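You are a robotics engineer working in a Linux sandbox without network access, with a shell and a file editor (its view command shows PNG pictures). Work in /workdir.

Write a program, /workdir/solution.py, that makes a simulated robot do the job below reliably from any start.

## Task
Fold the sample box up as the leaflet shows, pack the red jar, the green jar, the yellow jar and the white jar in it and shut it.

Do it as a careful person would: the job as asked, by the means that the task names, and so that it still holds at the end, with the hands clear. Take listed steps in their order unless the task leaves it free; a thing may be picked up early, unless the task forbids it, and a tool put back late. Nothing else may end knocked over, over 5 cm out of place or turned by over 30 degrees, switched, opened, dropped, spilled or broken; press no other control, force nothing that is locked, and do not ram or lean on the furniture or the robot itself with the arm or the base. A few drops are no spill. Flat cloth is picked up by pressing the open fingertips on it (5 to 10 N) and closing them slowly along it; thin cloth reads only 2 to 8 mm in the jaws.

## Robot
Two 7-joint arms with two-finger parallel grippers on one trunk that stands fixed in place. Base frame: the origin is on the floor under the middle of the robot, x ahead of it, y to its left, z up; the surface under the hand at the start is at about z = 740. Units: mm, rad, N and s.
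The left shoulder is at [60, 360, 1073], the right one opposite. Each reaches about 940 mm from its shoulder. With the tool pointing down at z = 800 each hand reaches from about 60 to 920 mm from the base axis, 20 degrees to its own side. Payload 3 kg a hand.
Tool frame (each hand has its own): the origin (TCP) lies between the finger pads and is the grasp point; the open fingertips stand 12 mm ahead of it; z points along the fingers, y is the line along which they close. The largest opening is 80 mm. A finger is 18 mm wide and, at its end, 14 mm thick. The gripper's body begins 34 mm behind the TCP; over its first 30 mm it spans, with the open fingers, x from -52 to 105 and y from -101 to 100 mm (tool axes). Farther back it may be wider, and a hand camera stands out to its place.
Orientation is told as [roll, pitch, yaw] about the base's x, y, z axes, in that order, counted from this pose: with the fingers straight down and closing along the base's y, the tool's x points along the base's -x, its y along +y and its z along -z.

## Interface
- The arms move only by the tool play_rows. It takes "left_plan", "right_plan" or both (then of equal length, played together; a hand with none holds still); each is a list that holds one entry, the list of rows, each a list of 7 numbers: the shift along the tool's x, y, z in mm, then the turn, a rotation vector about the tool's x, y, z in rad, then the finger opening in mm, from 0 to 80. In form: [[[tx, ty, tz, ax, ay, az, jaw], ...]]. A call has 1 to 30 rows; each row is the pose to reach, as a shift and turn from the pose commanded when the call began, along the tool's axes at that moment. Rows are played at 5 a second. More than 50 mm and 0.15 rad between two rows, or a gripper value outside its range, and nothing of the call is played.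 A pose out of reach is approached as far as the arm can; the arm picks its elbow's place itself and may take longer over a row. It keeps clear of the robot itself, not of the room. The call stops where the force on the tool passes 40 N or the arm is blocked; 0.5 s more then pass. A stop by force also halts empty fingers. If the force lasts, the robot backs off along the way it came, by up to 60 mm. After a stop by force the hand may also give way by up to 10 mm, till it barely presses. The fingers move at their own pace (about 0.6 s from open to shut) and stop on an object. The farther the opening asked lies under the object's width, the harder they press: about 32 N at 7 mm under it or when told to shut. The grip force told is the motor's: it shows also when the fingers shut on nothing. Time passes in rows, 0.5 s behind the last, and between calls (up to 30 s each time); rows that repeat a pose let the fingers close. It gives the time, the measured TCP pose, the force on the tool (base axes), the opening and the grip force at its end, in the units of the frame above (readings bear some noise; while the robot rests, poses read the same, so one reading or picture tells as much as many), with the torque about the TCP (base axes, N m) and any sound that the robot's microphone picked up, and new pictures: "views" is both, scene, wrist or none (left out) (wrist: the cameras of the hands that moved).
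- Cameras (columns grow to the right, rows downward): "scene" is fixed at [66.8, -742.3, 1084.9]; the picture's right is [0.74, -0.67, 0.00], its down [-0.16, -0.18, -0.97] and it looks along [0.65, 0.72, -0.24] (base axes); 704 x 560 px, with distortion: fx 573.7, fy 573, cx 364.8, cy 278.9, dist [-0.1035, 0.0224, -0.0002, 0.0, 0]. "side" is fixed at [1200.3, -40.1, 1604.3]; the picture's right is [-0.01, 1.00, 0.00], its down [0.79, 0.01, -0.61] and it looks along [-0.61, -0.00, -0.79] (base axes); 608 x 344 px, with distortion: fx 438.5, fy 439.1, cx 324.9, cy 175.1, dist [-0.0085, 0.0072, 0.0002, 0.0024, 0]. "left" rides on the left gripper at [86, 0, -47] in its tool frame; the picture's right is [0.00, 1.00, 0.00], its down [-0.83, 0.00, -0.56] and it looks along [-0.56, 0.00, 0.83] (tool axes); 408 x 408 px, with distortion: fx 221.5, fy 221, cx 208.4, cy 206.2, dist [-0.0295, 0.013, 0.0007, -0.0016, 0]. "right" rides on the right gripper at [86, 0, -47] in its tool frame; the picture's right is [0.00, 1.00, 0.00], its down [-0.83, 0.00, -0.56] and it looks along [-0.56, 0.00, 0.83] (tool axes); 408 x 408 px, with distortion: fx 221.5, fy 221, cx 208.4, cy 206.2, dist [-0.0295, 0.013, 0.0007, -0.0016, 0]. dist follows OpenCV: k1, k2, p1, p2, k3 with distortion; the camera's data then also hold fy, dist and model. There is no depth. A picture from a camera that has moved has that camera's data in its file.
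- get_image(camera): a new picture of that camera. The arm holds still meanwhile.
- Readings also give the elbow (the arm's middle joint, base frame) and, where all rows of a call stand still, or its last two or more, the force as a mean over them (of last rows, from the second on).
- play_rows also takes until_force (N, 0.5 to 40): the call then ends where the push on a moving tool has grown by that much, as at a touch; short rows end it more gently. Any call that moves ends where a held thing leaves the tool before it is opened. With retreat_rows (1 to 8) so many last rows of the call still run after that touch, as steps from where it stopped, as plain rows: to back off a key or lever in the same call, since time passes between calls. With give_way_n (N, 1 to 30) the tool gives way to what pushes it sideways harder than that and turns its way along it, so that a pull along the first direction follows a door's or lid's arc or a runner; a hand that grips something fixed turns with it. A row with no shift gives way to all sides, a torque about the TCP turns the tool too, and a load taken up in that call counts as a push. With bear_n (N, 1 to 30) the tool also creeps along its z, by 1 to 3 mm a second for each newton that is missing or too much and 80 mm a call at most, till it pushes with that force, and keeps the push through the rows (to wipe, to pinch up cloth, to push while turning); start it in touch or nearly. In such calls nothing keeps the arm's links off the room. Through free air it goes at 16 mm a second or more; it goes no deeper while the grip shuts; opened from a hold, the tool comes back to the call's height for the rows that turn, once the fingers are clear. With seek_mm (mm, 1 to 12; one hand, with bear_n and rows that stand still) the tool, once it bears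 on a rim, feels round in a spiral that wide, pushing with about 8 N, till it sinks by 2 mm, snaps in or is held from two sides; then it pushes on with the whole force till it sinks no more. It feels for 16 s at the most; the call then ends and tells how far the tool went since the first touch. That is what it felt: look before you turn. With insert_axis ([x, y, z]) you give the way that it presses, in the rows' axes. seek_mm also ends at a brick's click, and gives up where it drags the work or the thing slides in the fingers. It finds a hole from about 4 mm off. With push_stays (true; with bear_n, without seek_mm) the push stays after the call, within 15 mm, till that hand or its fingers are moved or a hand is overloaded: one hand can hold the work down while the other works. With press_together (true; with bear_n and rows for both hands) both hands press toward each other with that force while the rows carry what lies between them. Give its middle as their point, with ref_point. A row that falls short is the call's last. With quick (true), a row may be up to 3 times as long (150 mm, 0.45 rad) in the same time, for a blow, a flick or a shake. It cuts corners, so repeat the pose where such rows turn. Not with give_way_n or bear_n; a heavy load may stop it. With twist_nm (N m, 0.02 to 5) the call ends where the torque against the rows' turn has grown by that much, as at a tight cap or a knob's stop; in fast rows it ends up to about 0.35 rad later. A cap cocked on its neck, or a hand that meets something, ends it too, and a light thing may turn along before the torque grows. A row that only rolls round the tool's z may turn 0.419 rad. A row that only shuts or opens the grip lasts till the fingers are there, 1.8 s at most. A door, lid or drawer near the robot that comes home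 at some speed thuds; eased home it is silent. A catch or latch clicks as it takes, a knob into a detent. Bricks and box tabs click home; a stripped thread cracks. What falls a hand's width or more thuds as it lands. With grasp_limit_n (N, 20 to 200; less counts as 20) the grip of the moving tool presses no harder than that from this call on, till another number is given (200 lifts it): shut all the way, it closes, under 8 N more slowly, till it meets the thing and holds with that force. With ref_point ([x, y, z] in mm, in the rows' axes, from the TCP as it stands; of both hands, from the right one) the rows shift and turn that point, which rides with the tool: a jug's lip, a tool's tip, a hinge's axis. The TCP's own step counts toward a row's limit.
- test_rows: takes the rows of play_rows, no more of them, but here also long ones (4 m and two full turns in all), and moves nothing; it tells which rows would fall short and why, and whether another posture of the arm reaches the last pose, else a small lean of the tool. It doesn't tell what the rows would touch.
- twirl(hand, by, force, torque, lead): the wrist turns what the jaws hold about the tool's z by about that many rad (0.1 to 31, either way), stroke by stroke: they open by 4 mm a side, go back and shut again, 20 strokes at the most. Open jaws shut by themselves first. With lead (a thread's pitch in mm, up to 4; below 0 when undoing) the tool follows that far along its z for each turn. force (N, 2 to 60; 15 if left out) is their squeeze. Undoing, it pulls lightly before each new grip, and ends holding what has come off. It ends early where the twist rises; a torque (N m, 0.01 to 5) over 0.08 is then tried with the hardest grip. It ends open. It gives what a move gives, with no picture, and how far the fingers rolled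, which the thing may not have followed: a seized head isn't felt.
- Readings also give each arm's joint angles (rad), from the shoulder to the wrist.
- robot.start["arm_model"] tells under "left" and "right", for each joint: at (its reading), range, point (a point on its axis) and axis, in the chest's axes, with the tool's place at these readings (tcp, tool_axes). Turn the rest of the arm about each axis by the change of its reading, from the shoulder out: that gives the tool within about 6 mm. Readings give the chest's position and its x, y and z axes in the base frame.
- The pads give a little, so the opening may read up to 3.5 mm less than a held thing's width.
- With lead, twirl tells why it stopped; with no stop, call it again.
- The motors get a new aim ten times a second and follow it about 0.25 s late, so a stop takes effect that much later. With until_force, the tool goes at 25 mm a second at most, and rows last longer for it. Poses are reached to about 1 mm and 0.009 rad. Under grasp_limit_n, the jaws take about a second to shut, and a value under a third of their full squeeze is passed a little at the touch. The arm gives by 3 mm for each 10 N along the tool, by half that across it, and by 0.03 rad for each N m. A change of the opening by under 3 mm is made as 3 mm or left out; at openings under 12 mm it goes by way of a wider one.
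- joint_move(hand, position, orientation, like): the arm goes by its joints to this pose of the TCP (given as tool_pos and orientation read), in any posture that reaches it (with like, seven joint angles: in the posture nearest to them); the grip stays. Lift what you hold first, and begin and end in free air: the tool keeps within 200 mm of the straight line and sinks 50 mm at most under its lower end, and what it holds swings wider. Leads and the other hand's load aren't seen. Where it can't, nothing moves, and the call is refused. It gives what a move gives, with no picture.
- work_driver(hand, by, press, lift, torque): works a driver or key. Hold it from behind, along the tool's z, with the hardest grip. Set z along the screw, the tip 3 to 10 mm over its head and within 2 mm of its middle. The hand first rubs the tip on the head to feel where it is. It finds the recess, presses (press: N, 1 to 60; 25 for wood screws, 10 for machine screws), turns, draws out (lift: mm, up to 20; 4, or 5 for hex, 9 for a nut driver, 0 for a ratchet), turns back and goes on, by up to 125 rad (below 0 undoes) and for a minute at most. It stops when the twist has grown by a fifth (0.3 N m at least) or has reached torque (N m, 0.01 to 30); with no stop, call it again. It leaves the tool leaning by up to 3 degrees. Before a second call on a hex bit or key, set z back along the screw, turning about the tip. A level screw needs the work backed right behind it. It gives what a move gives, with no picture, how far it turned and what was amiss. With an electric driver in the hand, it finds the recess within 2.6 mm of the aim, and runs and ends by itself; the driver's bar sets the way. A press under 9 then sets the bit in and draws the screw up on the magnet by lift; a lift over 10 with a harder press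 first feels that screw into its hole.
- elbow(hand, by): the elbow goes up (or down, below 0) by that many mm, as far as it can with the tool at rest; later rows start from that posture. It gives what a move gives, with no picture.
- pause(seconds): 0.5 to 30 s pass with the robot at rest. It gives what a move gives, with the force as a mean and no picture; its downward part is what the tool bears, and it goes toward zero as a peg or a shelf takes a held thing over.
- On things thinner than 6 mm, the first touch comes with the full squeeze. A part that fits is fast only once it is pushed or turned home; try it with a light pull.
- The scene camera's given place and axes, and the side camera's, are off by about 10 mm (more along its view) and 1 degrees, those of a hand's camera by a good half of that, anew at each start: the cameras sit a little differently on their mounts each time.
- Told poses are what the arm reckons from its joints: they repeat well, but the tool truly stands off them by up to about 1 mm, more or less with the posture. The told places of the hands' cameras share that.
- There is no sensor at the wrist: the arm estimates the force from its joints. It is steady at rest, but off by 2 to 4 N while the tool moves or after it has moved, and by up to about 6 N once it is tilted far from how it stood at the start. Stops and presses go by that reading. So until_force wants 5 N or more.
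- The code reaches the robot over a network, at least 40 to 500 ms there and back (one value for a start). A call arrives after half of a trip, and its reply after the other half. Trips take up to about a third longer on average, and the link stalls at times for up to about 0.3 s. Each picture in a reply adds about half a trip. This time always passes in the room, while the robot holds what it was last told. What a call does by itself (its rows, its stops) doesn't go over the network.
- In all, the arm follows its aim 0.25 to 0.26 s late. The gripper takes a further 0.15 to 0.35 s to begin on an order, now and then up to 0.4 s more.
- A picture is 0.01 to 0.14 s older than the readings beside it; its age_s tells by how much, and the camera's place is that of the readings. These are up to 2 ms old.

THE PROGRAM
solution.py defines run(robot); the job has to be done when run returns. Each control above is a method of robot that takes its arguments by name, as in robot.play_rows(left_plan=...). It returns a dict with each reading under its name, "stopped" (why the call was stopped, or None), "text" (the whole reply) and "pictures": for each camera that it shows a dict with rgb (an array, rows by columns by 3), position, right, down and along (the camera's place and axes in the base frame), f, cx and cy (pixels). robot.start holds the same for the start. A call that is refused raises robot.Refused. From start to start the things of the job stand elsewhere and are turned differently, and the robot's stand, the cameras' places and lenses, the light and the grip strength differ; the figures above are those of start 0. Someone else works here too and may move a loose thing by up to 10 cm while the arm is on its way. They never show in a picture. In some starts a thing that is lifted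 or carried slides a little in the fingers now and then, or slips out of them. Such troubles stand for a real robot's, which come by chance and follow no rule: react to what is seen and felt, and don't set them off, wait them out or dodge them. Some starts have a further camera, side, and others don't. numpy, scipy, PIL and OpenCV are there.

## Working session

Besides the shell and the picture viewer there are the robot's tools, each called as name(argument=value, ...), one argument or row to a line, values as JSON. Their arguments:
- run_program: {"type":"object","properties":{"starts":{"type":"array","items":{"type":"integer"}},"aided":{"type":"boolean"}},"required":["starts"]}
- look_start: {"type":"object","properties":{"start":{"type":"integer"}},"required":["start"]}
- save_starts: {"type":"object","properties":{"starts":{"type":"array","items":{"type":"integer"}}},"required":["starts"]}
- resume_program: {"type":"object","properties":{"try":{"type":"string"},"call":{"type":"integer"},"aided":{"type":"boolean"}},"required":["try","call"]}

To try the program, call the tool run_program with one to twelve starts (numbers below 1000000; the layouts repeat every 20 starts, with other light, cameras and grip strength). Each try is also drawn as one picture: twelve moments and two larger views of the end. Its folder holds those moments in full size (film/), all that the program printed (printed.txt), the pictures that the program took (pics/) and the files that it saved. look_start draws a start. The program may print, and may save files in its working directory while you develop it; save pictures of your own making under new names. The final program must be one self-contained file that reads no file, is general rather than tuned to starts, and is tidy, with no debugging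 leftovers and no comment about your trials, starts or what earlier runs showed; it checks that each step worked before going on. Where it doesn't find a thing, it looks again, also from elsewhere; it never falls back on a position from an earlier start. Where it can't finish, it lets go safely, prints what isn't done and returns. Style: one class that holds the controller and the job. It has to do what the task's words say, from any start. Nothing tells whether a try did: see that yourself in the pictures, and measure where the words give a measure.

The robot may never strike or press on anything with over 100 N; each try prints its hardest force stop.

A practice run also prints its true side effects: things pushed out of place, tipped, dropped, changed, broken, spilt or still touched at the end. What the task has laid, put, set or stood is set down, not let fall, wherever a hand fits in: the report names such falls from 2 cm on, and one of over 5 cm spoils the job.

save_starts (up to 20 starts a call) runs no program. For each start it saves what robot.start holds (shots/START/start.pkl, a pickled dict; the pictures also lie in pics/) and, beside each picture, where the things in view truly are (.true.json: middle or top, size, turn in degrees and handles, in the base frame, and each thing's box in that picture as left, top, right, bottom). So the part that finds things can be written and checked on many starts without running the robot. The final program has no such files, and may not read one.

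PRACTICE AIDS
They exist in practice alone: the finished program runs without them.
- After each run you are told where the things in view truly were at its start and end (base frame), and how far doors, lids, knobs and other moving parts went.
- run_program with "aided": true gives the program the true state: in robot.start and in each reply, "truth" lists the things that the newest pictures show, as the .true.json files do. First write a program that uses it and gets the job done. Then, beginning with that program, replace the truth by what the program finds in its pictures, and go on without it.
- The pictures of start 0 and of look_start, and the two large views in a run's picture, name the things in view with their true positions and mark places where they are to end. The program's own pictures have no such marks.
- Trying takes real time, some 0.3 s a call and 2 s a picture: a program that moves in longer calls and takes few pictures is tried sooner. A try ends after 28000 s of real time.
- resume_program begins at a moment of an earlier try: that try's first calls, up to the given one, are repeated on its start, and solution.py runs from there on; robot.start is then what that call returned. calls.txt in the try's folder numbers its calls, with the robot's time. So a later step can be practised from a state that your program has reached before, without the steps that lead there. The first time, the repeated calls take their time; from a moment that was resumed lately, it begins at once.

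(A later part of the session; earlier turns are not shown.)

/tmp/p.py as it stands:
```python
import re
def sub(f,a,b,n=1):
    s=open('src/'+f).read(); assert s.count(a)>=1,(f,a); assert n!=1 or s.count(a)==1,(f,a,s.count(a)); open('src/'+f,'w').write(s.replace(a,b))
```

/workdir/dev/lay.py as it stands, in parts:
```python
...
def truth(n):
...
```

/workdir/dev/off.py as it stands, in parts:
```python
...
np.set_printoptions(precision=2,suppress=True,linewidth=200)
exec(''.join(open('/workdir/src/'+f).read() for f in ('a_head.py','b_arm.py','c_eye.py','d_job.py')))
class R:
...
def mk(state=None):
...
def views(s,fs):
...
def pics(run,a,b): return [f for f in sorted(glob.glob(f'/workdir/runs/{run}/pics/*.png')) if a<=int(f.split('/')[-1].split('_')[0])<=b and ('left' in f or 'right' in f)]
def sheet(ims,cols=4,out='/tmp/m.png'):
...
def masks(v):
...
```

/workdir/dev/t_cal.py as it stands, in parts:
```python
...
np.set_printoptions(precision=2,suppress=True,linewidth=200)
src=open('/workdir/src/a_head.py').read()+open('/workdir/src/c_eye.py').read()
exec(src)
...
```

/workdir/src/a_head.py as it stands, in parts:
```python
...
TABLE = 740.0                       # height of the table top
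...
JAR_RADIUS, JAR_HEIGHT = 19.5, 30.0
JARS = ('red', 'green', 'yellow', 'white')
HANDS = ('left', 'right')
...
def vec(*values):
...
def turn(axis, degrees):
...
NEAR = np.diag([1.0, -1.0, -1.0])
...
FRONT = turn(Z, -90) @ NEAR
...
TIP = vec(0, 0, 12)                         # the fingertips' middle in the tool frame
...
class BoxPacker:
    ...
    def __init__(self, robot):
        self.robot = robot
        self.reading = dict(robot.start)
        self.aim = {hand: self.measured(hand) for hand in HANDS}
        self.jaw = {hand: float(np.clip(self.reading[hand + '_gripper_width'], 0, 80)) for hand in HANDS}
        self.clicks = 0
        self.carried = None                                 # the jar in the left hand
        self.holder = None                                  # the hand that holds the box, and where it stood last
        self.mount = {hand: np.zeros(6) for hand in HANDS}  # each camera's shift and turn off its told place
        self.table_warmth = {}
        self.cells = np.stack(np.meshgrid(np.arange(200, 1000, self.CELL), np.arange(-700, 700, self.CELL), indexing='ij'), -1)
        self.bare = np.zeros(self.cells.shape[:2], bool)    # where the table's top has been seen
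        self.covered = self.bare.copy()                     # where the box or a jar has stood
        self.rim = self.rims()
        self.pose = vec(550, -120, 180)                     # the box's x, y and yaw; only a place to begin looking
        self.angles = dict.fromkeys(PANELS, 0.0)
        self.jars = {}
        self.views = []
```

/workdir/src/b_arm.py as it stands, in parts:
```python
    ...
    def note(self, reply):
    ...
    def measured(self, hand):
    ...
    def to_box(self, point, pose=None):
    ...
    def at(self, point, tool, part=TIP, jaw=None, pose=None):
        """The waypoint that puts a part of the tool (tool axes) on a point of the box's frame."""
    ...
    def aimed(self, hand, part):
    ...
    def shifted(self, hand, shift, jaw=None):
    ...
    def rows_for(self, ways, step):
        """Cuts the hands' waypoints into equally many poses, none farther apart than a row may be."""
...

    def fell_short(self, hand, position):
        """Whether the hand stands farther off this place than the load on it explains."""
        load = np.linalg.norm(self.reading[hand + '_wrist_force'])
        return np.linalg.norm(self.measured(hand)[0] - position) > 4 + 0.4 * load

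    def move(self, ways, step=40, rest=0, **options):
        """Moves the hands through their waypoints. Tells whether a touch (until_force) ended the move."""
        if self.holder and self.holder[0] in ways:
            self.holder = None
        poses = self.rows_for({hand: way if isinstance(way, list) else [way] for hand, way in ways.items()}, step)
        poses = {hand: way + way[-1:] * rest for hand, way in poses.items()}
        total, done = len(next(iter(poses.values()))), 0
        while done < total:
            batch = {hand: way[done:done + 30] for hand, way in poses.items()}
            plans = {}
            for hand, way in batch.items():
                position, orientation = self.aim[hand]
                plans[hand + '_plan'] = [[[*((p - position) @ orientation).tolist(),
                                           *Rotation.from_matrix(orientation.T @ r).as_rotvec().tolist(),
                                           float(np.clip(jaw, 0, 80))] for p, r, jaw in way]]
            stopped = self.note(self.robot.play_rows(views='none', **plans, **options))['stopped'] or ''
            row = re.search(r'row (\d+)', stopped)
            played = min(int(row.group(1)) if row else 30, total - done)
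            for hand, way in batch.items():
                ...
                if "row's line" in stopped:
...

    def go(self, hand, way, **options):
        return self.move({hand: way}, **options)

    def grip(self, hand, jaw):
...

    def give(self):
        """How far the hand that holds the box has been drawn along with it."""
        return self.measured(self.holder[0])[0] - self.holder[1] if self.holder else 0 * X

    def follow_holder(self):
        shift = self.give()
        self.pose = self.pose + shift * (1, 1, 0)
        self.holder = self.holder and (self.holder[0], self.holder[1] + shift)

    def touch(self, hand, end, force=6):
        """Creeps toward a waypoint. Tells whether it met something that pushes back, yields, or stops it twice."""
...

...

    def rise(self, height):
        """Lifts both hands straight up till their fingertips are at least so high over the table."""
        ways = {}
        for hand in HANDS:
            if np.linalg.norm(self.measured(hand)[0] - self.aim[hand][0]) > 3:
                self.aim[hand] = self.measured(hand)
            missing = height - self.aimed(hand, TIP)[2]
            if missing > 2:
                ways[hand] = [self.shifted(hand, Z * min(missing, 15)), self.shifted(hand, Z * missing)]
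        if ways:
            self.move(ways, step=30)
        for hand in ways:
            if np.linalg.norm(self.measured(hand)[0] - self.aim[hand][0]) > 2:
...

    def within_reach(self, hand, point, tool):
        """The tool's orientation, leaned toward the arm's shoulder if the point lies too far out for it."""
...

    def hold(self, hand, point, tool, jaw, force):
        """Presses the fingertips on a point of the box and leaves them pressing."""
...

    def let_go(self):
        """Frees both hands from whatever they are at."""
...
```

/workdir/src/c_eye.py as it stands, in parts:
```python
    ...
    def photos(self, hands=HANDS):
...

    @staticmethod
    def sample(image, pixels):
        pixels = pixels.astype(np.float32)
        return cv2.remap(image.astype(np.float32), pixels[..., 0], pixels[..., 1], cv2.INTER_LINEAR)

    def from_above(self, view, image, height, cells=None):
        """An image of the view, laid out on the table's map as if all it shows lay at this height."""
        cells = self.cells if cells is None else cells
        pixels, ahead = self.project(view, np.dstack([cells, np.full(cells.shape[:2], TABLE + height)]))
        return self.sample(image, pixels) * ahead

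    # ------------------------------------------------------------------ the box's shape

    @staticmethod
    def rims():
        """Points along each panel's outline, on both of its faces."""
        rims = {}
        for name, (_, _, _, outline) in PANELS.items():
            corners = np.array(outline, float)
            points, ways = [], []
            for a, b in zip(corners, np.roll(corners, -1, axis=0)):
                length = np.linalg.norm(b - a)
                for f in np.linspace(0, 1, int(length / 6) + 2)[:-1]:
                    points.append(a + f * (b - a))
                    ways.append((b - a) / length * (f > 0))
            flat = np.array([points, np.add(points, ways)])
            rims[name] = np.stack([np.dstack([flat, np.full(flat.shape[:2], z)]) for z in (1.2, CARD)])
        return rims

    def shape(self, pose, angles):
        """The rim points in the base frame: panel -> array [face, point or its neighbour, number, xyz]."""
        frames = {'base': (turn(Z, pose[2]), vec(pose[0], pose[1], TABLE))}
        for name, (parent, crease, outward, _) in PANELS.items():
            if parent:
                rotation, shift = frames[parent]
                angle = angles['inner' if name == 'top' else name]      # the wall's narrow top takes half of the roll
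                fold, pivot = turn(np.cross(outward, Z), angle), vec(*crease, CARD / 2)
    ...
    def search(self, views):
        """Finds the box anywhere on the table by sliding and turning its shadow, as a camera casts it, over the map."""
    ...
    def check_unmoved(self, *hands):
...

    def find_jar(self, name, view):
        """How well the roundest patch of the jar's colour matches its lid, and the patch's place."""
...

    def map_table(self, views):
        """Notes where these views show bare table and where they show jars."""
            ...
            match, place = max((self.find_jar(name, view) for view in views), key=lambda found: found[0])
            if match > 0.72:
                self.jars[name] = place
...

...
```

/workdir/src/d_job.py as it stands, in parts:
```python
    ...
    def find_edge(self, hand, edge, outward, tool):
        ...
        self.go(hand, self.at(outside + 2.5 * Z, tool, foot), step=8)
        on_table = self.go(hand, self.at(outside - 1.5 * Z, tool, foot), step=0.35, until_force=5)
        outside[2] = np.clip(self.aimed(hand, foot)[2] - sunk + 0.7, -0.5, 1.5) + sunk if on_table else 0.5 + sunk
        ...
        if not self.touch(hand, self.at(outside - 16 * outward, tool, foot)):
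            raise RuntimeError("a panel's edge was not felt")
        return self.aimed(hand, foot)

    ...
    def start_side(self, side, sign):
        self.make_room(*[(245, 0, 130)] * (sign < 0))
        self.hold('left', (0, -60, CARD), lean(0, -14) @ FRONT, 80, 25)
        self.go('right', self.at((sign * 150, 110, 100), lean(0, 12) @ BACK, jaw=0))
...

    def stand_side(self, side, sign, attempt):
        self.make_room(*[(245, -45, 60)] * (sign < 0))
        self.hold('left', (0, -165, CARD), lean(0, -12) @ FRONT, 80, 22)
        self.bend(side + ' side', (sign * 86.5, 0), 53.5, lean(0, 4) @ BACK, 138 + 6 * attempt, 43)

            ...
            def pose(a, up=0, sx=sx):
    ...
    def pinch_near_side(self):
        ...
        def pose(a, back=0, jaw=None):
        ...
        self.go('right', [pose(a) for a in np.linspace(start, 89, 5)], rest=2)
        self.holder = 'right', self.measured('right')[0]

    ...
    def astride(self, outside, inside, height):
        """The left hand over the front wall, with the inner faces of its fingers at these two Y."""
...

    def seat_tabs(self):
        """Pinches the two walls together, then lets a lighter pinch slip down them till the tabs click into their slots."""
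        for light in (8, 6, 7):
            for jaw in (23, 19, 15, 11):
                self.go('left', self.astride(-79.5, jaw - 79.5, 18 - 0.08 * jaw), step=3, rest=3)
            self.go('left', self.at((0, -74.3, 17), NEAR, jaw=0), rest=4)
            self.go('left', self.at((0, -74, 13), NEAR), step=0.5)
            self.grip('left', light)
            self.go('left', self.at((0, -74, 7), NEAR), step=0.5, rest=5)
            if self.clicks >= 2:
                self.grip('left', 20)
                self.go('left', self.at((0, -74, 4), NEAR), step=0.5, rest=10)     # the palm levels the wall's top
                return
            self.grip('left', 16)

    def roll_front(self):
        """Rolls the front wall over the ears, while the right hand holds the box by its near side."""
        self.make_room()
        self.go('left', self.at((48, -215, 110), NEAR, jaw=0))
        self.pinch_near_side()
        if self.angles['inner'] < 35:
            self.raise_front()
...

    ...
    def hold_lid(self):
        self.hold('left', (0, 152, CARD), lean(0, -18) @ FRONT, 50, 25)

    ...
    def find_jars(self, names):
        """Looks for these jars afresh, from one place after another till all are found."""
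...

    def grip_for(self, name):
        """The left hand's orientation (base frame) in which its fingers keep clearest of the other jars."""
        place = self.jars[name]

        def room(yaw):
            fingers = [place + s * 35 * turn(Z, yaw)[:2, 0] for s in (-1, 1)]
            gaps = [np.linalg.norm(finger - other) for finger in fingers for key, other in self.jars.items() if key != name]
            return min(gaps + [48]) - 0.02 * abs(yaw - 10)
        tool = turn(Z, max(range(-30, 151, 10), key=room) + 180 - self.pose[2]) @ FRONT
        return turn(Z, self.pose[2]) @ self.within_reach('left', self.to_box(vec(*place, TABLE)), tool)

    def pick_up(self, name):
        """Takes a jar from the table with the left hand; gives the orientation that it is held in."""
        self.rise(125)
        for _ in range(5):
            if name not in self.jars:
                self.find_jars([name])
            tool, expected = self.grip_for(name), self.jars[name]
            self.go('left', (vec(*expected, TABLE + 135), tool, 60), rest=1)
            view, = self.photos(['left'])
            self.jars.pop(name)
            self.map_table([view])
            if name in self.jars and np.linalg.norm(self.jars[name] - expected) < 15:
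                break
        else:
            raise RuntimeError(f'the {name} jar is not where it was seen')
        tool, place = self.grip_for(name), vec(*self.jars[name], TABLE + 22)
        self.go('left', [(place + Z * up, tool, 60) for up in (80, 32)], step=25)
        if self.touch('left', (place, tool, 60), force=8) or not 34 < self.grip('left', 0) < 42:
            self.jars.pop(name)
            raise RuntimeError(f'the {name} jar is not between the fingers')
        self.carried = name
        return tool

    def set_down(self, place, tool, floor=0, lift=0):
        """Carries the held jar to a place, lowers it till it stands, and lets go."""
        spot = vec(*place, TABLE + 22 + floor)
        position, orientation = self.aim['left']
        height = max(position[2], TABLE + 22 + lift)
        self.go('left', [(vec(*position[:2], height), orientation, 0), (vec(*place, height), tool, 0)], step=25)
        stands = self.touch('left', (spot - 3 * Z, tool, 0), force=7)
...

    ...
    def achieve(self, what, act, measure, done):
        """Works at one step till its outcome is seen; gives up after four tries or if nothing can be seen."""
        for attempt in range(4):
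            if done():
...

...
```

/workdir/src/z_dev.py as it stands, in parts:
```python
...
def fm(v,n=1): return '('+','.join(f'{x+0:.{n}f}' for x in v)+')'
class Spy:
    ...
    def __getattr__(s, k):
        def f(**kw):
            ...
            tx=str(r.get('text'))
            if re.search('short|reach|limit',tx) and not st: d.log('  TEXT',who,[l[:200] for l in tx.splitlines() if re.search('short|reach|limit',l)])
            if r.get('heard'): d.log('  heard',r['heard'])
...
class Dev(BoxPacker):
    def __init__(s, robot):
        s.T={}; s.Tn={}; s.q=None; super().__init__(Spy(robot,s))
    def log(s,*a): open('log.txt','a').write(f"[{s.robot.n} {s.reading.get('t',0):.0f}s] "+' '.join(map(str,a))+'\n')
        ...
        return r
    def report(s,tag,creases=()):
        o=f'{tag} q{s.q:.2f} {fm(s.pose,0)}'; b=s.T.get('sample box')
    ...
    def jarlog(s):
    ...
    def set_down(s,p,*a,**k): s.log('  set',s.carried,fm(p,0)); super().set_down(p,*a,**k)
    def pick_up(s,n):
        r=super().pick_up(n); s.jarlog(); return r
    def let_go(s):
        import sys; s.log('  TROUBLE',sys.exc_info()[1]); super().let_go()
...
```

```bash
cd /workdir; T(){ sed -n "$2,$3p" runs/048_start$1/trace.txt | sed 's/play_rows //; s/stopped in //; s/the force on the tool//' | cut -c1-175; echo; }; T 9 222 240 | sed 's/R(.*q[0-9.-]*//'; T 9 49 57; grep -h "TEXT rise" runs/048_start9/log.txt | cut -c1-300; T 9 359 364| sed 's/R(.*q[0-9.-]*//'; T 8 393 398| sed 's/R(.*q[0-9.-]*//'
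```

```text
222 418.7 seat_tabs<close_wall L(0.4,-71.8,31.4)F(-1,3,4)w19q0.0   
223 420.3 seat_tabs<close_wall L(0.4,-71.9,31.4)F(-1,2,4)w19q0.0   
224 422.6 seat_tabs<close_wall L(0.5,-71.9,31.3)F(1,0,11)w18q0.0   
225 424.9 grip<seat_tabs L(-0.2,-72.4,31.4)F(-1,-2,2)w14q0.0   
226 431.5 seat_tabs<close_wall L(-1.3,-72.1,26.5)F(2,-2,25)w14q0.0   
227 432.2 seat_tabs<close_wall L(-1.3,-72.1,26.4)F(2,-1,25)w14q0.0   
228 435.5 grip<seat_tabs L(-1.5,-72.5,27.1)F(1,2,-0)w15q0.0   
229 437.0 seat_tabs<close_wall L(-1.3,-71.4,23.6)F(-3,-5,15)w24q0.0   
230 438.4 seat_tabs<close_wall L(-1.2,-71.9,23.6)F(0,-3,17)w19q0.0   
231 439.8 seat_tabs<close_wall L(-1.2,-71.9,23.6)F(-3,4,14)w16q0.0   
232 441.1 seat_tabs<close_wall L(-0.6,-73.3,23.7)F(-2,4,14)w15q0.0   
233 442.9 seat_tabs<close_wall L(-0.5,-73.7,23.8)F(-2,3,14)w14q0.0   
234 445.3 seat_tabs<close_wall L(-0.5,-73.8,23.8)F(0,-0,22)w14q0.0   
235 447.2 grip<seat_tabs L(-1.6,-74.2,24.1)F(0,1,3)w9q0.0   
236 451.3 seat_tabs<close_wall L(-1.5,-74.2,21.9)F(4,-2,31)w10q0.0   click, click
237 453.7 grip<seat_tabs L(-1.5,-74.4,22.2)F(1,0,1)w20q0.0   
238 457.7 seat_tabs<close_wall L(-1.8,-72.9,21.6)F(3,-4,35)w20q0.0   
239 460.5 grip<roll_front L(-2.1,-72.5,21.9)F(0,-1,1)w40q0.0   
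240 461.6 roll_front L(0.8,-77.0,91.0)F(0,1,-1)w40q0.0   

49 84.2 bend<crease L(-0.6,-54.0,16.7)F(-3,-3,24)w80q0.4 R(121.9,48.6,49.8)F(4,-2,3)w0q1.2  
50 88.7 pause wait<bend<crease<start_side L(-0.6,-53.9,16.7)F(-3,-2,25)w80q0.4 R(121.7,48.8,49.8)F(4,-1,3)w0q1.2  
51 90.5 bend<crease L(-0.6,-53.9,16.7)F(-3,-1,24)w80q0.4 R(142.3,49.4,26.6)F(5,2,5)w0q1.1  
52 91.7 bend<crease L(-0.6,-53.9,16.7)F(-2,-2,25)w80q0.4 R(145.4,49.4,70.0)F(-0,0,1)w0q1.3  
53 93.2 rise<perch<look L(4.5,-55.2,136.4)F(1,-0,1)w80q0.5 R(146.7,49.0,133.4)F(-1,-1,-0)w0q1.5  
54 94.0 rise<perch<look L(4.0,-54.2,152.3)F(-0,-1,-1)w80q0.5 R(148.6,48.0,139.1)F(0,-1,-0)w0q1.5  
55 98.0 joint_move take_posture<perch<look<look L(4.2,-54.4,152.3)F(-0,-2,2)w80q0.5 R(-0.5,244.8,292.3)F(-1,-0,-0)w0q0.0  
56 99.6 perch<look<look L(0.0,-130.3,152.1)F(-1,-1,-0)w80q0.4 R(-0.3,244.8,152.0)F(-3,0,2)w80q-0.0  
57 None get_image photos<perch<look<look   

[53 92s]   TEXT rise<perch<look ['right hand out of reach, approached as far as the arm can: row 5 (row 5: joint 6, 7 at its end (1 is at the shoulder); short by 18.0 mm and 0.0 rad)']
[54 93s]   TEXT rise<perch<look ['right hand out of reach, approached as far as the arm can: row 1 (row 1: joint 6, 7 at its end (1 is at the shoulder); short by 10.0 mm and 0.017 rad)']
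359 680.6 pick_up<pick_up L(48.6,-249.1,133.5)F(-0,1,0)w60q0.4   
360 None get_image photos<pick_up<pick_up<pack   
361 682.1 pick_up<pick_up L(47.5,-250.5,52.2)F(-0,-0,0)w60q0.3   
362 688.1 touch<pick_up L(47.3,-250.4,20.4)F(0,-1,1)w60q0.2   
363 690.1 grip<pick_up L(47.3,-250.4,20.5)F(0,-1,2)w0q0.2   
364 691.8 let_go<let_go L(48.3,-250.9,74.9)F(1,0,-0)w0q0.3   

394 None get_image photos<pick_up<pick_up<pack   
395 782.4 pick_up<pick_up L(-101.6,-334.7,53.2)F(-0,-1,0)w59q0.2   
396 788.5 touch<pick_up L(-101.3,-334.5,20.9)F(1,1,2)w59q0.2   
397 790.8 grip<pick_up L(-101.3,-334.5,21.1)F(1,1,2)w0q0.2   
398 792.7 let_go<let_go L(-101.1,-334.3,75.8)F(0,-0,0)w0q0.2   
399 794.6 let_go<let_go L(-101.2,-334.4,75.7)F(0,0,0)w0q0.2   
```

```bash
cd /workdir; for n in 4 5 6 7 8 9; do grep "seat_tabs" runs/048_start$n/trace.txt | sed -E 's/.*L\(([^)]*),([^,)]*)\)F\([^)]*,([^,)]*)\)w([0-9]*)q.*R.*q[-0-9.]* */z\2 F\3 w\4 /; s/stopped.*held.*/H/' | tr '\n' '|'; echo; done; ls runs/048_start8/pics | tail -22 | tr '\n' ' '; ls runs/048_start8/state* | tail -3
```

```text
z28.5 F0 w24 |z29.3 F-1 w22 |z30.1 F-1 w20 |z31.0 F1 w16 |z30.5 F2 w9 |z30.5 F8 w9 |z30.5 F-3 w9 |z22.5 F17 w10 click, click|z22.6 F-1 w19 |z21.9 F22 w19 |
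z29.5 F0 w33 H|z29.0 F0 w22 |z29.5 F1 w20 |z30.2 F1 w15 |z29.5 F2 w9 |z29.5 F9 w9 |z29.6 F-0 w10 |z23.1 F16 w10 click, click|z23.3 F0 w20 |z22.7 F20 w20 |
z28.7 F1 w24 |z29.4 F1 w22 |z30.0 F3 w19 |z30.9 F4 w14 |z30.8 F4 w9 |z30.8 F13 w9 |z30.8 F-1 w9 |z22.1 F17 w10 click, click|z22.3 F-0 w20 |z21.2 F20 w20 |
z29.9 F2 w19 H|z29.3 F2 w21 |z30.0 F3 w17 |z30.5 F0 w14 H|z29.2 F0 w11 |z29.2 F1 w9 click, click|z29.0 F8 w9 |z29.0 F1 w10 |z25.1 F11 w10 |z25.0 F1 w20 |z21.9 F22 w20 |
z29.8 F3 w24 |z29.9 F3 w22 |z30.9 F4 w20 |z31.8 F5 w14 |z32.0 F4 w9 |z31.9 F14 w9 |z32.0 F0 w9 |z22.9 F22 w10 click, click|z22.9 F22 w10 |z23.0 F0 w20 |z22.3 F25 w20 |
z30.0 F3 w24 |z30.0 F1 w22 H|z30.0 F2 w22 |z30.6 F3 w20 |z31.4 F4 w19 |z31.4 F4 w19 |z31.3 F11 w18 |z31.4 F2 w14 |z26.5 F25 w14 |z26.4 F25 w14 |z27.1 F-0 w15 |z23.6 F15 w24 |z23.6 F17 w19 |z23.6 F14 w16 |z23.7 F14 w15 |z23.8 F14 w14 |z23.8 F22 w14 |z24.1 F3 w9 |z21.9 F31 w10 click, click|z22.2 F1 w20 |z21.6 F35 w20 |
605_left.json 605_left.png 607_left.json 607_left.png 610_left.json 610_left.png 612_left.json 612_left.png 615_left.json 615_left.png 617_left.json 617_left.png 620_left.json 620_left.png 622_left.json 622_left.png 628_left.json 628_left.png 629_right.json 629_right.png 631_left.json 631_left.png runs/048_start8/state_505.pkl
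runs/048_start8/state_538.pkl
runs/048_start8/state_571.pkl
```

```bash
cd /workdir; cat > /tmp/t.py <<'E'
exec(open('/workdir/dev/off.py').read())
s=mk('runs/048_start8/state_505.pkl'); V=views(s,pics('048_start8',600,622)[:4])
for v in V: print(v['f'][-14:],v['origin'],s.find_jar('white',v))
sheet([v['rgb'][...,::-1] for v in V]+[masks(v) for v in V])
E
python3 /tmp/t.py
```

```text
s/600_left.png [ 540.1  231.5 1064.3] (np.float32(0.8573737), array([382.22, 246.21]))
s/602_left.png [367.3 328.2 917.6] (np.float32(0.6397603), array([380.92, 246.84]))
s/605_left.png [ 540.5  232.4 1064.5] (np.float32(0.860802), array([381.65, 246.58]))
s/607_left.png [365.5 329.1 917.1] (np.float32(0.6395922), array([380.85, 246.85]))
```

View /tmp/m.png

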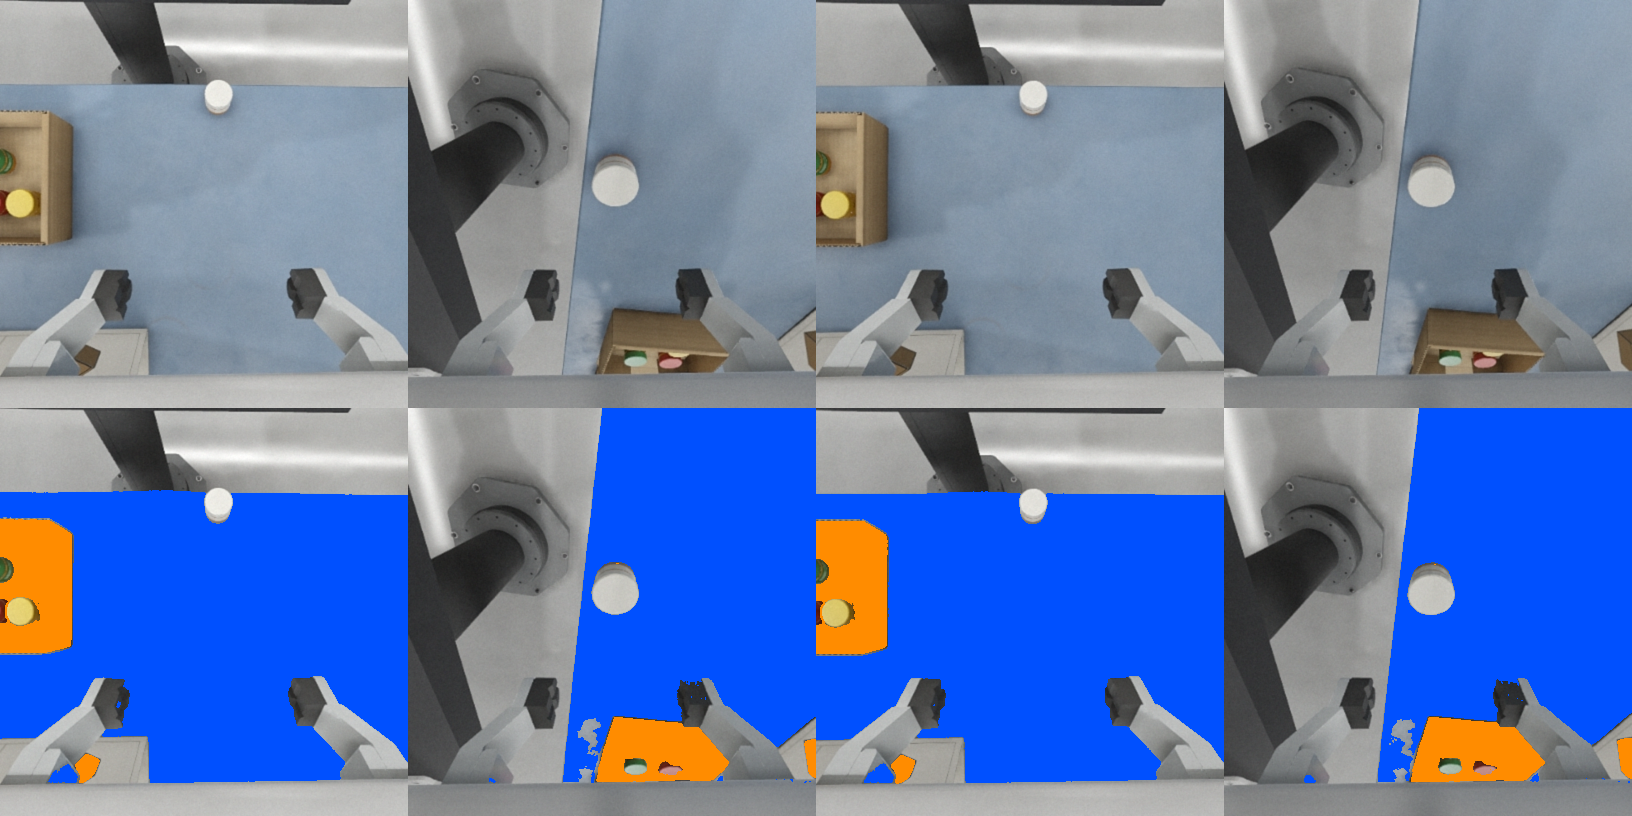

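```bash
cd /workdir; cat > /tmp/e.py <<'E'
exec(open('/tmp/p.py').read())
s=open('src/c_eye.py').read()
a=s.index("    def find_jar"); b=s.index("    def map_table")
s=s[:a]+'''    @staticmethod
    def stand_out(image, grain):
        """For each cell of a map: by how much a disc of a jar's size there exceeds the ring around it."""
        radius = np.linalg.norm(np.mgrid[-24:25:grain, -24:25:grain], axis=0)
        disc, ring = radius < JAR_RADIUS - 0.5, (radius > JAR_RADIUS + 0.5) & (radius < 24.5)
        return cv2.filter2D(image.astype(np.float32), -1, disc / disc.sum() - ring / ring.sum())

    def find_jar(self, name, view):
        """How well the most lid-like patch of the jar's colour stands out, and its place."""
        tint, greenish, light = view['tint'], view['greenish'], view['light']
        ground = view['table'] | view['card']
        level = np.median(light[ground]) if ground.any() else np.inf
        colour = {'red': (greenish < -0.045) & (tint > 0.13),
                  'green': (greenish > 0.04) & (tint < 0.12),
                  'yellow': (greenish > 0.033) & (tint > 0.2) & (light > 0.75 * level),
                  'white': (np.abs(greenish) < 0.025) & (np.abs(tint - 0.085) < 0.04) & (light > 1.08 * level)}[name]
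        close = np.linalg.norm(self.cells - view['origin'][:2], axis=2) < 1.5 * (view['origin'][2] - TABLE)
        rough = self.stand_out(self.from_above(view, colour, JAR_HEIGHT), self.CELL) * close
        around = np.stack(np.meshgrid(*[np.arange(-45, 46.0)] * 2, indexing='ij'), -1)
        radius = np.linalg.norm(around, axis=2)
        best = (0, None)
        for _ in range(6):
            if rough.max() < 0.25:
                break
            middle = self.cells[np.unravel_index(rough.argmax(), rough.shape)]
            rough[np.linalg.norm(self.cells - middle, axis=2) < 16] = 0
            shade = self.from_above(view, colour * light, JAR_HEIGHT, middle + around)
            alike = np.exp(-((shade / max(np.percentile(shade[radius < 17], 65), 1) - 1) / 0.22) ** 2)
            fine = self.stand_out(alike, 1) * (radius < 20)
            place = middle + around[fine >= fine.max() - 0.01].mean(axis=0)
            on_ground = self.from_above(view, ground, JAR_HEIGHT, place + around)[(radius > 26) & (radius < 45)].mean()
            if fine.max() > best[0] and on_ground > 0.35:
                best = (fine.max(), place)
        return best

'''+s[b:]
open('src/c_eye.py','w').write(s)
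E
python3 /tmp/e.py; cat > /tmp/t.py <<'E'
exec(open('/workdir/dev/off.py').read())
import sys
from lay import truth
for run in sys.argv[1:]:
    st=sorted(glob.glob(f'runs/{run}/state*'))[0]; s=mk(st); T=truth(int(run.split('start')[1])%20); good={n:[] for n in JARS}; other={}; err=[]
    for f in pics(run,0,9999):
        v,=views(s,[f])
        for n in JARS:
            m,p=s.find_jar(n,v)
            if m>0.35:
                t=T.get(n+' jar')
                if t and np.linalg.norm(p-t['centre'][:2])<12: good[n].append(m); err.append(np.linalg.norm(p-t['centre'][:2])*(m>0.55))
                else: other.setdefault((n[0],int(round(p[0]/40)*40),int(round(p[1]/40)*40)),[]).append(m)
    print(run,*[f"{n[0]}{len(g)}:{min(g):.2f}/{np.median(g):.2f}" for n,g in good.items() if g],'err %.1f'%max(err),'|',*[f"{k[0]}{k[1]},{k[2]}:{len(L)}x{min(L):.2f}-{max(L):.2f}" for k,L in sorted(other.items()) if min(L)<0.7])
E
time (python3 /tmp/t.py 045_start0 045_start1 048_start7 048_start4 048_start6 > /tmp/a.txt & python3 /tmp/t.py 045_start3 045_start10 048_start5 048_start8 048_start9 >/tmp/b.txt; wait); cat /tmp/a.txt /tmp/b.txt
```

```text
045_start0 r3:0.89/0.92 g10:0.60/0.90 y3:0.85/0.88 w7:0.51/0.95 err 5.6 | g600,120:1x0.43-0.43 r600,-120:14x0.56-0.96 r800,160:1x0.49-0.49 w440,-440:6x0.37-0.40 w440,-240:1x0.40-0.40 w440,-160:8x0.35-0.55 w440,-120:7x0.39-0.44 w440,-80:1x0.40-0.40 w440,-40:1x0.37-0.37 w480,-80:1x0.38-0.38 w560,-40:3x0.54-0.55 w600,-80:2x0.57-0.57 w600,-40:2x0.57-0.58 w600,0:4x0.53-0.58 w880,-240:1x0.51-0.51
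045_start1 r10:0.37/0.79 g3:0.92/0.95 y5:0.59/0.88 w6:0.36/0.94 err 5.7 | r560,-160:13x0.65-0.95 w400,-360:1x0.38-0.38 w400,-280:2x0.41-0.47 w400,-80:1x0.43-0.43 w400,-40:1x0.39-0.39 w400,40:1x0.48-0.48 w440,-240:1x0.45-0.45 w560,-40:1x0.50-0.50 w720,-400:1x0.38-0.38 w720,-280:4x0.48-0.56 w720,-200:6x0.36-0.57 w720,-160:1x0.56-0.56 w720,-120:8x0.39-0.53 w760,-280:1x0.44-0.44 w760,-240:1x0.50-0.50 w760,-200:4x0.37-0.55
048_start7 r6:0.76/0.94 g7:0.88/0.90 y13:0.70/0.96 w8:0.66/0.97 err 5.5 | g560,-80:1x0.45-0.45 r600,160:5x0.54-0.86 w440,-360:1x0.48-0.48 w440,-320:2x0.41-0.42 w440,-280:1x0.42-0.42 w480,-240:1x0.49-0.49 w600,-80:1x0.57-0.57 w600,0:1x0.58-0.58 w840,-120:1x0.38-0.38 w840,-40:3x0.49-0.56
048_start4 r6:0.80/0.89 g6:0.70/0.92 y7:0.77/0.92 w3:0.97/0.97 err 5.2 | r560,-160:9x0.68-0.96 w360,-40:1x0.52-0.52 w680,-360:4x0.40-0.49 w680,-320:1x0.47-0.47 w720,-360:4x0.36-0.46 w720,-320:8x0.36-0.52 w720,-280:1x0.56-0.56 w760,-200:2x0.40-0.41 w760,-160:2x0.41-0.41 w800,40:1x0.40-0.40 w880,40:1x0.63-0.63
048_start6 r3:0.83/0.94 g5:0.54/0.91 y5:0.90/0.94 w8:0.87/0.96 err 3.3 | w560,-80:1x0.49-0.49 w560,-40:1x0.45-0.45 w800,-280:1x0.47-0.47 w840,-280:1x0.40-0.40
045_start3 r7:0.83/0.92 g7:0.79/0.91 y11:0.79/0.89 w4:0.97/0.97 err 3.7 | r560,-160:15x0.57-0.97 w360,-320:1x0.43-0.43 w360,-200:1x0.39-0.39 w360,-80:1x0.49-0.49 w560,-120:1x0.47-0.47 w560,-40:1x0.55-0.55 w680,-320:7x0.37-0.41 w680,-280:1x0.55-0.55 w680,-240:11x0.36-0.47 w680,0:2x0.58-0.99 w720,-280:1x0.45-0.45 w720,-160:3x0.49-0.50 w720,-120:2x0.43-0.44 w760,120:1x0.38-0.38 w880,-280:1x0.46-0.46
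045_start10 r3:0.91/0.92 g12:0.54/0.64 y4:0.80/0.94 w7:0.78/0.97 err 7.7 | r600,-120:14x0.58-0.97 w440,-240:2x0.47-0.59 w440,-160:1x0.42-0.42 w440,-80:1x0.44-0.44 w440,40:1x0.48-0.48 w480,-240:1x0.35-0.35 w480,40:2x0.38-0.38 w560,-80:4x0.50-0.98 w560,-40:1x0.50-0.50 w600,0:3x0.46-0.55 w640,-80:3x0.48-0.50 w640,0:1x0.61-0.61 w800,-240:8x0.39-0.54 w800,-80:5x0.37-0.39 w800,-40:1x0.42-0.42 w800,40:1x0.44-0.44 w840,-240:1x0.42-0.42
048_start5 r7:0.60/0.90 g5:0.70/0.92 y14:0.47/0.85 w8:0.60/0.94 err 5.1 | r560,-160:13x0.57-0.96 r560,200:1x0.39-0.39 w360,-280:1x0.45-0.45 w360,-240:1x0.58-0.58 w360,-160:1x0.48-0.48 w360,-40:3x0.39-0.50 w560,-80:1x0.53-0.53 w680,-400:1x0.42-0.42 w680,-360:1x0.50-0.50 w720,-400:1x0.38-0.38 w720,-360:6x0.42-0.53 w720,-280:9x0.37-0.41 w720,-160:1x0.44-0.44 w720,-80:7x0.48-0.52 y400,80:1x0.42-0.42
048_start8 r3:0.90/0.94 g6:0.79/0.90 y8:0.79/0.92 w45:0.76/0.91 err 3.2 | r440,280:1x0.56-0.56 r520,-80:24x0.43-0.87 r520,-40:1x0.37-0.37 w360,-360:3x0.35-0.40 w360,-240:8x0.40-0.42 w360,-40:1x0.42-0.42 w360,0:1x0.45-0.45 w360,80:8x0.36-0.42 w720,-240:11x0.40-0.46 w720,-200:7x0.40-0.42 w720,0:3x0.37-0.41 w760,-40:1x0.49-0.49 w760,120:1x0.52-0.52 w840,-200:1x0.51-0.51 w960,40:1x0.45-0.45
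048_start9 r6:0.62/0.90 g15:0.88/0.93 y20:0.48/0.89 w8:0.45/0.94 err 5.6 | w320,-280:1x0.51-0.51 w360,-240:1x0.51-0.51 w360,-40:2x0.38-0.50 w360,40:1x0.49-0.49 w480,480:1x0.51-0.51 w560,-120:1x0.44-0.44 w680,-480:2x0.43-0.44 w680,-440:5x0.47-0.48 w720,-320:7x0.40-0.48 w720,-240:1x0.35-0.35 w720,-200:3x0.40-0.41 w720,-120:12x0.40-0.48 w720,-80:3x0.40-0.56
real	0m40.327s
user	1m1.744s
sys	0m7.770s
```

```bash
cd /workdir; cat > /tmp/t.py <<'E'
import re,glob,collections
D=collections.defaultdict(list)
for f in sorted(glob.glob('runs/04[58]_*/trace.txt')):
    L=open(f).read().splitlines()
    for i,l in enumerate(L):
        if ' find_edge<' in l and ' find_edge<' in L[i-1] and ' find_edge<' in L[i-2] and ' find_edge<' not in L[i-3] and i+2<len(L):
            h='L' if 'raise_front' in L[i-3] or 'pinch' in L[i-3] else 'R'
            P=lambda l:[float(x) for x in re.search(h+r'\(([^)]*)\)',l).group(1).split(',')]
            p=P(l); k='front' if h=='L' else 'flap' if p[1]>300 else ('wing' if p[1]>200 else 'side')+('+' if p[0]>0 else '-')
            D[k].append(f"{p[2]:.1f}{'!' if 'limit' in l else '*' if 'stopped' in l else ''}>{P(L[i+2])[2]:.1f}")
for k,v in D.items(): print(k,*v)
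E
python3 /tmp/t.py
```

```text
side+ 11.6>13.7 13.1>15.0 10.9>13.3 13.9*>14.7 13.7*>15.0 20.1>21.7 19.0>21.1 20.5>22.3 19.1>20.3 13.6>15.6 13.9*>14.3 13.7>15.0 13.8!>67.1 14.2*>15.1 13.9>15.6 13.2>15.4 12.3>14.5 13.9!>67.6 14.0*>14.9 13.9*>14.5
side- 14.1>15.2 13.9*>15.8 12.9>14.0 13.8>13.6 13.8>15.6 13.7*>15.1 13.8>13.9 14.0*>14.5 13.9>15.5 13.6>15.1 14.0>15.3 13.7>15.3
front 12.3*>13.2 12.4*>13.4 12.6*>13.1 12.4*>12.2 12.5*>13.1 12.3*>13.0 13.3*>13.5 11.9>12.8 12.6>12.5 12.7*>13.7 12.3>13.1
wing- 15.2>15.9 14.7>15.5 13.7*>14.7 14.4>16.0 14.6>16.6 14.5>15.8 14.3>14.9 14.6>15.8 14.2>15.7 14.6>15.7 14.4*>15.4
wing+ 13.5>15.7 13.3>15.9 13.7>16.6 14.7*>15.9 14.4>16.1 14.7!>66.0 14.8*>15.8 12.4>14.7 14.0>15.5 14.7*>15.4 14.5*>15.3
flap 12.5>13.2 12.4*>13.2 12.0>13.6 12.0>13.8 12.3>13.6 12.0>13.6 12.2*>12.7 12.2>12.6 12.1>13.4 12.5>13.9 12.1>12.8
```

```bash
cd /workdir; cat > /tmp/e.py <<'E'
exec(open('/tmp/p.py').read())
def between(f,a,b,new):
    s=open('src/'+f).read(); i=s.index(a); j=s.index(b,i); open('src/'+f,'w').write(s[:i]+new+s[j:])
between('b_arm.py',"    def fell_short","    def go(self",'''    def play(self, batch, **options):
        """Plays one call's poses and follows where they leave each hand's aim. Gives the rows played and why it stopped."""
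        plans = {}
        for hand, way in batch.items():
            position, orientation = self.aim[hand]
            plans[hand + '_plan'] = [[[*((p - position) @ orientation).tolist(),
                                       *Rotation.from_matrix(orientation.T @ r).as_rotvec().tolist(),
                                       float(np.clip(jaw, 0, 80))] for p, r, jaw in way]]
        reply = self.note(self.robot.play_rows(views='none', **plans, **options))
        stopped = reply['stopped'] or ''
        row = re.search(r'row (\\d+)', stopped)
        for hand, way in batch.items():
            played = min(int(row.group(1)), len(way)) if row else len(way)
            before = way[played - 2][0] if played > 1 else self.aim[hand][0]
            position, orientation, self.jaw[hand] = way[played - 1]
            here = self.measured(hand)
            if "row's line" in stopped:
                leg = position - before
                position = before + leg * np.clip((here[0] - before) @ leg / max(leg @ leg, 1e-9), -3, 1)
            elif stopped or 'bear_n' in options or ('out of reach' in reply['text'] and np.linalg.norm(here[0] - position) > 3):
                position, orientation = here
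            self.aim[hand] = (position, orientation)
        return played, stopped

    def move(self, ways, step=40, rest=0, **options):
        """Moves the hands through their waypoints. Tells whether a touch (until_force) ended the move."""
        if self.holder in ways:
            self.holder = None
        poses = self.rows_for({hand: way if isinstance(way, list) else [way] for hand, way in ways.items()}, step)
        poses = {hand: way + way[-1:] * rest for hand, way in poses.items()}
        jolts = 0
        while any(poses.values()):
            played, stopped = self.play({hand: way[:30] for hand, way in poses.items()}, **options)
            poses = {hand: way[played:] for hand, way in poses.items()}
            if 'held thing' in stopped:
                if self.carried:
                    name, self.carried = self.carried, None
                    del self.jars[name]
                    raise RuntimeError(f'the {name} jar slipped from the fingers')
            elif 'passed its limit' in stopped and self.holder and jolts < 2 and (self.holder in stopped or 'until_force' in options):
                jolts += 1
                self.press(self.holder)         # an overload of either hand ends the holding hand's push
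                if 'until_force' in options:
                    return True
            elif 'passed its limit' in stopped or 'blocked' in stopped:
                raise RuntimeError('a hand ran into something')
            elif stopped:
                return True
        return False

''')
between('b_arm.py',"    def give(self)","    def touch",'''    def give(self):
        """How far the hand that holds the box has been drawn along with it."""
        return (self.measured(self.holder)[0] - self.held_at) * (1, 1, 0) if self.holder else 0 * X

    def follow_holder(self):
        shift = self.give()
        self.pose, self.held_at = self.pose + shift, self.held_at + shift

''')
between('b_arm.py',"    def rise(self","    def within_reach",'''    def rise(self, height):
        """Lifts both hands straight up till their fingertips are so high over the table; singly if one holds the other up."""
        for hands, slack in ((HANDS, 2), (['left'], 25), (['right'], 25)):
            missing = {hand: height - self.aimed(hand, TIP)[2] for hand in hands}
            ways = {hand: [self.shifted(hand, Z * min(up, 15)), self.shifted(hand, Z * up)] for hand, up in missing.items() if up > slack}
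            if ways:
                self.move(ways, step=30)
            for hand in ways:
                if np.linalg.norm(self.measured(hand)[0] - self.aim[hand][0]) > 2:
                    self.aim[hand] = self.measured(hand)

''')
between('b_arm.py',"    def hold(self","    def let_go",'''    def press(self, hand):
        """Makes a hand bear down on the box and stay so."""
        if self.push:
            self.go(hand, self.shifted(hand, 0 * Z), rest=4, bear_n=self.push, push_stays=True,
                    insert_axis=(-self.aim[hand][1][2]).tolist())
        self.holder = hand

    def hold(self, hand, point, tool, jaw, force=22):
        """Presses the fingertips on a point of the box and leaves them pressing."""
        point, foot = vec(*point), self.foot(tool, jaw)
        self.go(hand, [self.at(point + Z * up, tool, foot, jaw) for up in (70, 25)])
        self.check_unmoved(hand)
        self.go(hand, self.at(point + Z * 3.5, tool, foot), step=12)
        self.go(hand, self.at(point - Z * 6, tool, foot), step=0.6, until_force=5)
        self.go(hand, self.shifted(hand, -1.5 * Z), step=0.5)
        self.push = force
        self.press(hand)
        self.held_at = self.measured(hand)[0]
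        if abs(self.aimed(hand, foot)[2] - point[2]) > 8:
            raise RuntimeError('the box is not under the holding hand')

''')
sub('a_head.py',"""        self.holder = None                                  # the hand that holds the box, and where it stood last
""","""        self.holder = None                                  # the hand that holds the box,
        self.held_at, self.push = np.zeros(3), 0            # where it stood last, and how hard it bears down
""")
sub('d_job.py',"        self.holder = 'right', self.measured('right')[0]","        self.holder, self.held_at, self.push = 'right', self.measured('right')[0], 0")
s=open('src/d_job.py').read()
s=s.replace(", 80, 25)",", 80)").replace(", 80, 22)",", 80)").replace(", 50, 25)",", 50)")
open('src/d_job.py','w').write(s)
between('d_job.py',"        on_table = self.go","            raise RuntimeError(\"a panel's edge",'''        if self.go(hand, self.at(outside + 0.6 * Z, tool, foot), step=0.35, until_force=5):
            self.go(hand, self.shifted(hand, 0.7 * Z, jaw=0))
        if not self.touch(hand, self.shifted(hand, -16 * outward)):
''')
between('d_job.py',"    def seat_tabs","    def roll_front",'''    def seat_tabs(self):
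        """Pinches the two walls together, then lets a lighter pinch slip down them till the tabs click into their slots."""
        for light in (8, 6, 7):
            for jaw in (23, 19, 15, 11):
                self.go('left', self.astride(-79.5, jaw - 79.5, 18 - 0.08 * jaw), step=3, rest=3)
            for _ in range(4):              # the tabs may catch on the floor; each new pinch lets them ride on
                self.go('left', self.at((0, -74.3, 18), NEAR, jaw=0), rest=4)
                width = self.reading['left_gripper_width']
                if width < 11:
                    break
                self.grip('left', width + 3)
            self.go('left', self.at((0, -74, 13), NEAR), step=0.7)
            self.grip('left', light)
            self.go('left', self.at((0, -74, 1), NEAR), step=0.6, rest=5)
            if self.clicks >= 2:
                self.grip('left', 20)
                self.go('left', self.at((0, -74, -2), NEAR), step=0.6, rest=10)     # the palm levels the wall's top
                return
            self.grip('left', 16)

''')
between('d_job.py',"    def grip_for","    def set_down",'''    def grip_for(self, name):
        """The left hand's orientation (base frame) in which its fingers keep clearest of the other jars and the box."""
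        place = self.jars[name]

        def room(yaw):
            gaps = [48]
            for finger in (place + s * 35 * turn(Z, yaw)[:2, 0] for s in (-1, 1)):
                gaps += [np.linalg.norm(finger - other) for key, other in self.jars.items() if key != name]
                x, y, _ = self.to_box(vec(*finger, TABLE))
                gaps.append(max(abs(x) - 90, -80 - y) + JAR_RADIUS)
            return min(gaps) - 0.02 * abs(yaw - 10)
        tool = turn(Z, max(range(-30, 151, 10), key=room) + 180 - self.pose[2]) @ FRONT
        return turn(Z, self.pose[2]) @ self.within_reach('left', self.to_box(vec(*place, TABLE)), tool)

    def still_there(self, name, height, within):
        """Brings the open left hand over a jar, looks, and tells whether the jar is near where it was."""
        tool = self.grip_for(name)
        expected = self.jars.pop(name)
        self.go('left', [(vec(*expected, TABLE + z), tool, 60) for z in (max(height, 100), height)], step=30, rest=1)
        self.map_table(self.photos(['left']))
        return name in self.jars and np.linalg.norm(self.jars[name] - expected) < within

    def pick_up(self, name):
        """Takes a jar from the table with the left hand; gives the orientation that it is held in."""
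        doubted = np.zeros(2)
        for _ in range(6):
            self.rise(120)
            if name not in self.jars:
                self.find_jars([name])
            if self.still_there(name, 135, 15):
                place = self.jars[name]
                if np.linalg.norm(place - doubted) < 4 or self.still_there(name, 58, 5):
                    break
                doubted = place
                self.jars.setdefault(name, place)
        else:
            raise RuntimeError(f'the {name} jar is not where it was seen')
        tool, place = self.aim['left'][1], vec(*self.jars[name], TABLE + GRASP)
        self.go('left', (place + 26 * Z, tool, 60), step=25)
        if self.touch('left', (place, tool, 60), force=8) or not 34 < self.grip('left', 0) < 42:
            self.jars.pop(name)
            raise RuntimeError(f'the {name} jar is not between the fingers')
        self.carried = name
        return tool

''')
sub('d_job.py',"TABLE + 22 +","TABLE + GRASP +",2)
sub('a_head.py',"JARS = (","GRASP = 24.0                        # height at which a jar is held\nJARS = (")
sub('c_eye.py',"if match > 0.72:","if match > (0.7 if name == 'white' else 0.55):      # the floor and the leaflet are white, too")
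sub('d_job.py','gives up after four tries','gives up after five tries'); sub('d_job.py','for attempt in range(4)','for attempt in range(5)')
between('z_dev.py',"    def move(s","    def report","""    def find_jar(s,n,v):
        r=super().find_jar(n,v); s.jm[n]=r[0]; return r
    def still_there(s,n,h,w):
        r=super().still_there(n,h,w); t=s.T.get(n+' jar')
        s.log('  there',n,h,r,'%.2f'%s.jm[n],fm(s.jars[n]-t['centre'][:2]) if t and n in s.jars else ''); return r
""")
sub('z_dev.py',"s.q=None;","s.q=None; s.jm={};")
sub('z_dev.py',"if re.search('short|reach|limit',tx) and not st:","if 'out of reach' in tx and k!='elbow':")
sub('z_dev.py',"[l[:200] for l in tx.splitlines() if re.search('short|reach|limit',l)]","[l.replace('out of reach, approached as far as the arm can','')[:120] for l in tx.splitlines() if 'out of reach' in l]")
sub('z_dev.py',"""    def pick_up(s,n):
        r=super().pick_up(n); s.jarlog(); return r
""","")
s=open('dev/S').read()
s=s.replace("        elif x.startswith('slide')","""        elif x.startswith('there'):
            w=x.split(); e=max(map(abs,eval(w[5]))) if len(w)>5 else 0
            if w[3]!='True' or float(w[4])<0.78 or e>2.5: out.append('{'+x[6:]+'}')
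        elif x.startswith('slide')""").replace("if rest: out","rest=' '.join(w for w in rest.split() if not re.fullmatch(r'\\w+=-?\\d+/-?\\d+',w) or abs(eval(w.split('=')[1].replace('/','-')))>3 or w[:3] in('bac','lid'))\n            if rest: out").replace("'close_wall' in x","('close_wall' in x or 'seat_tabs' in x)")
open('dev/S','w').write(s)
E
python3 /tmp/e.py && dev/mk && grep -n "holder" src/*.py | wc -l; cat >> /tmp/p.py <<'E'
def between(f,a,b,new):
    s=open('src/'+f).read(); i=s.index(a); j=s.index(b,i); open('src/'+f,'w').write(s[:i]+new+s[j:])
E
python3 -m pyflakes solution.py 2>&1 | head
```

```text
10
python3.13: No module named pyflakes
```

```bash
cd /workdir; python3 - <<'E'
exec(open('/tmp/p.py').read())
sub('b_arm.py',"""            for hand in ways:
                if np.linalg.norm(self.measured(hand)[0] - self.aim[hand][0]) > 2:""","""            for hand in hands:
                if np.linalg.norm(self.measured(hand)[0] - self.aim[hand][0]) > 2:""")
E
dev/mk
```

```text
(no output)
```

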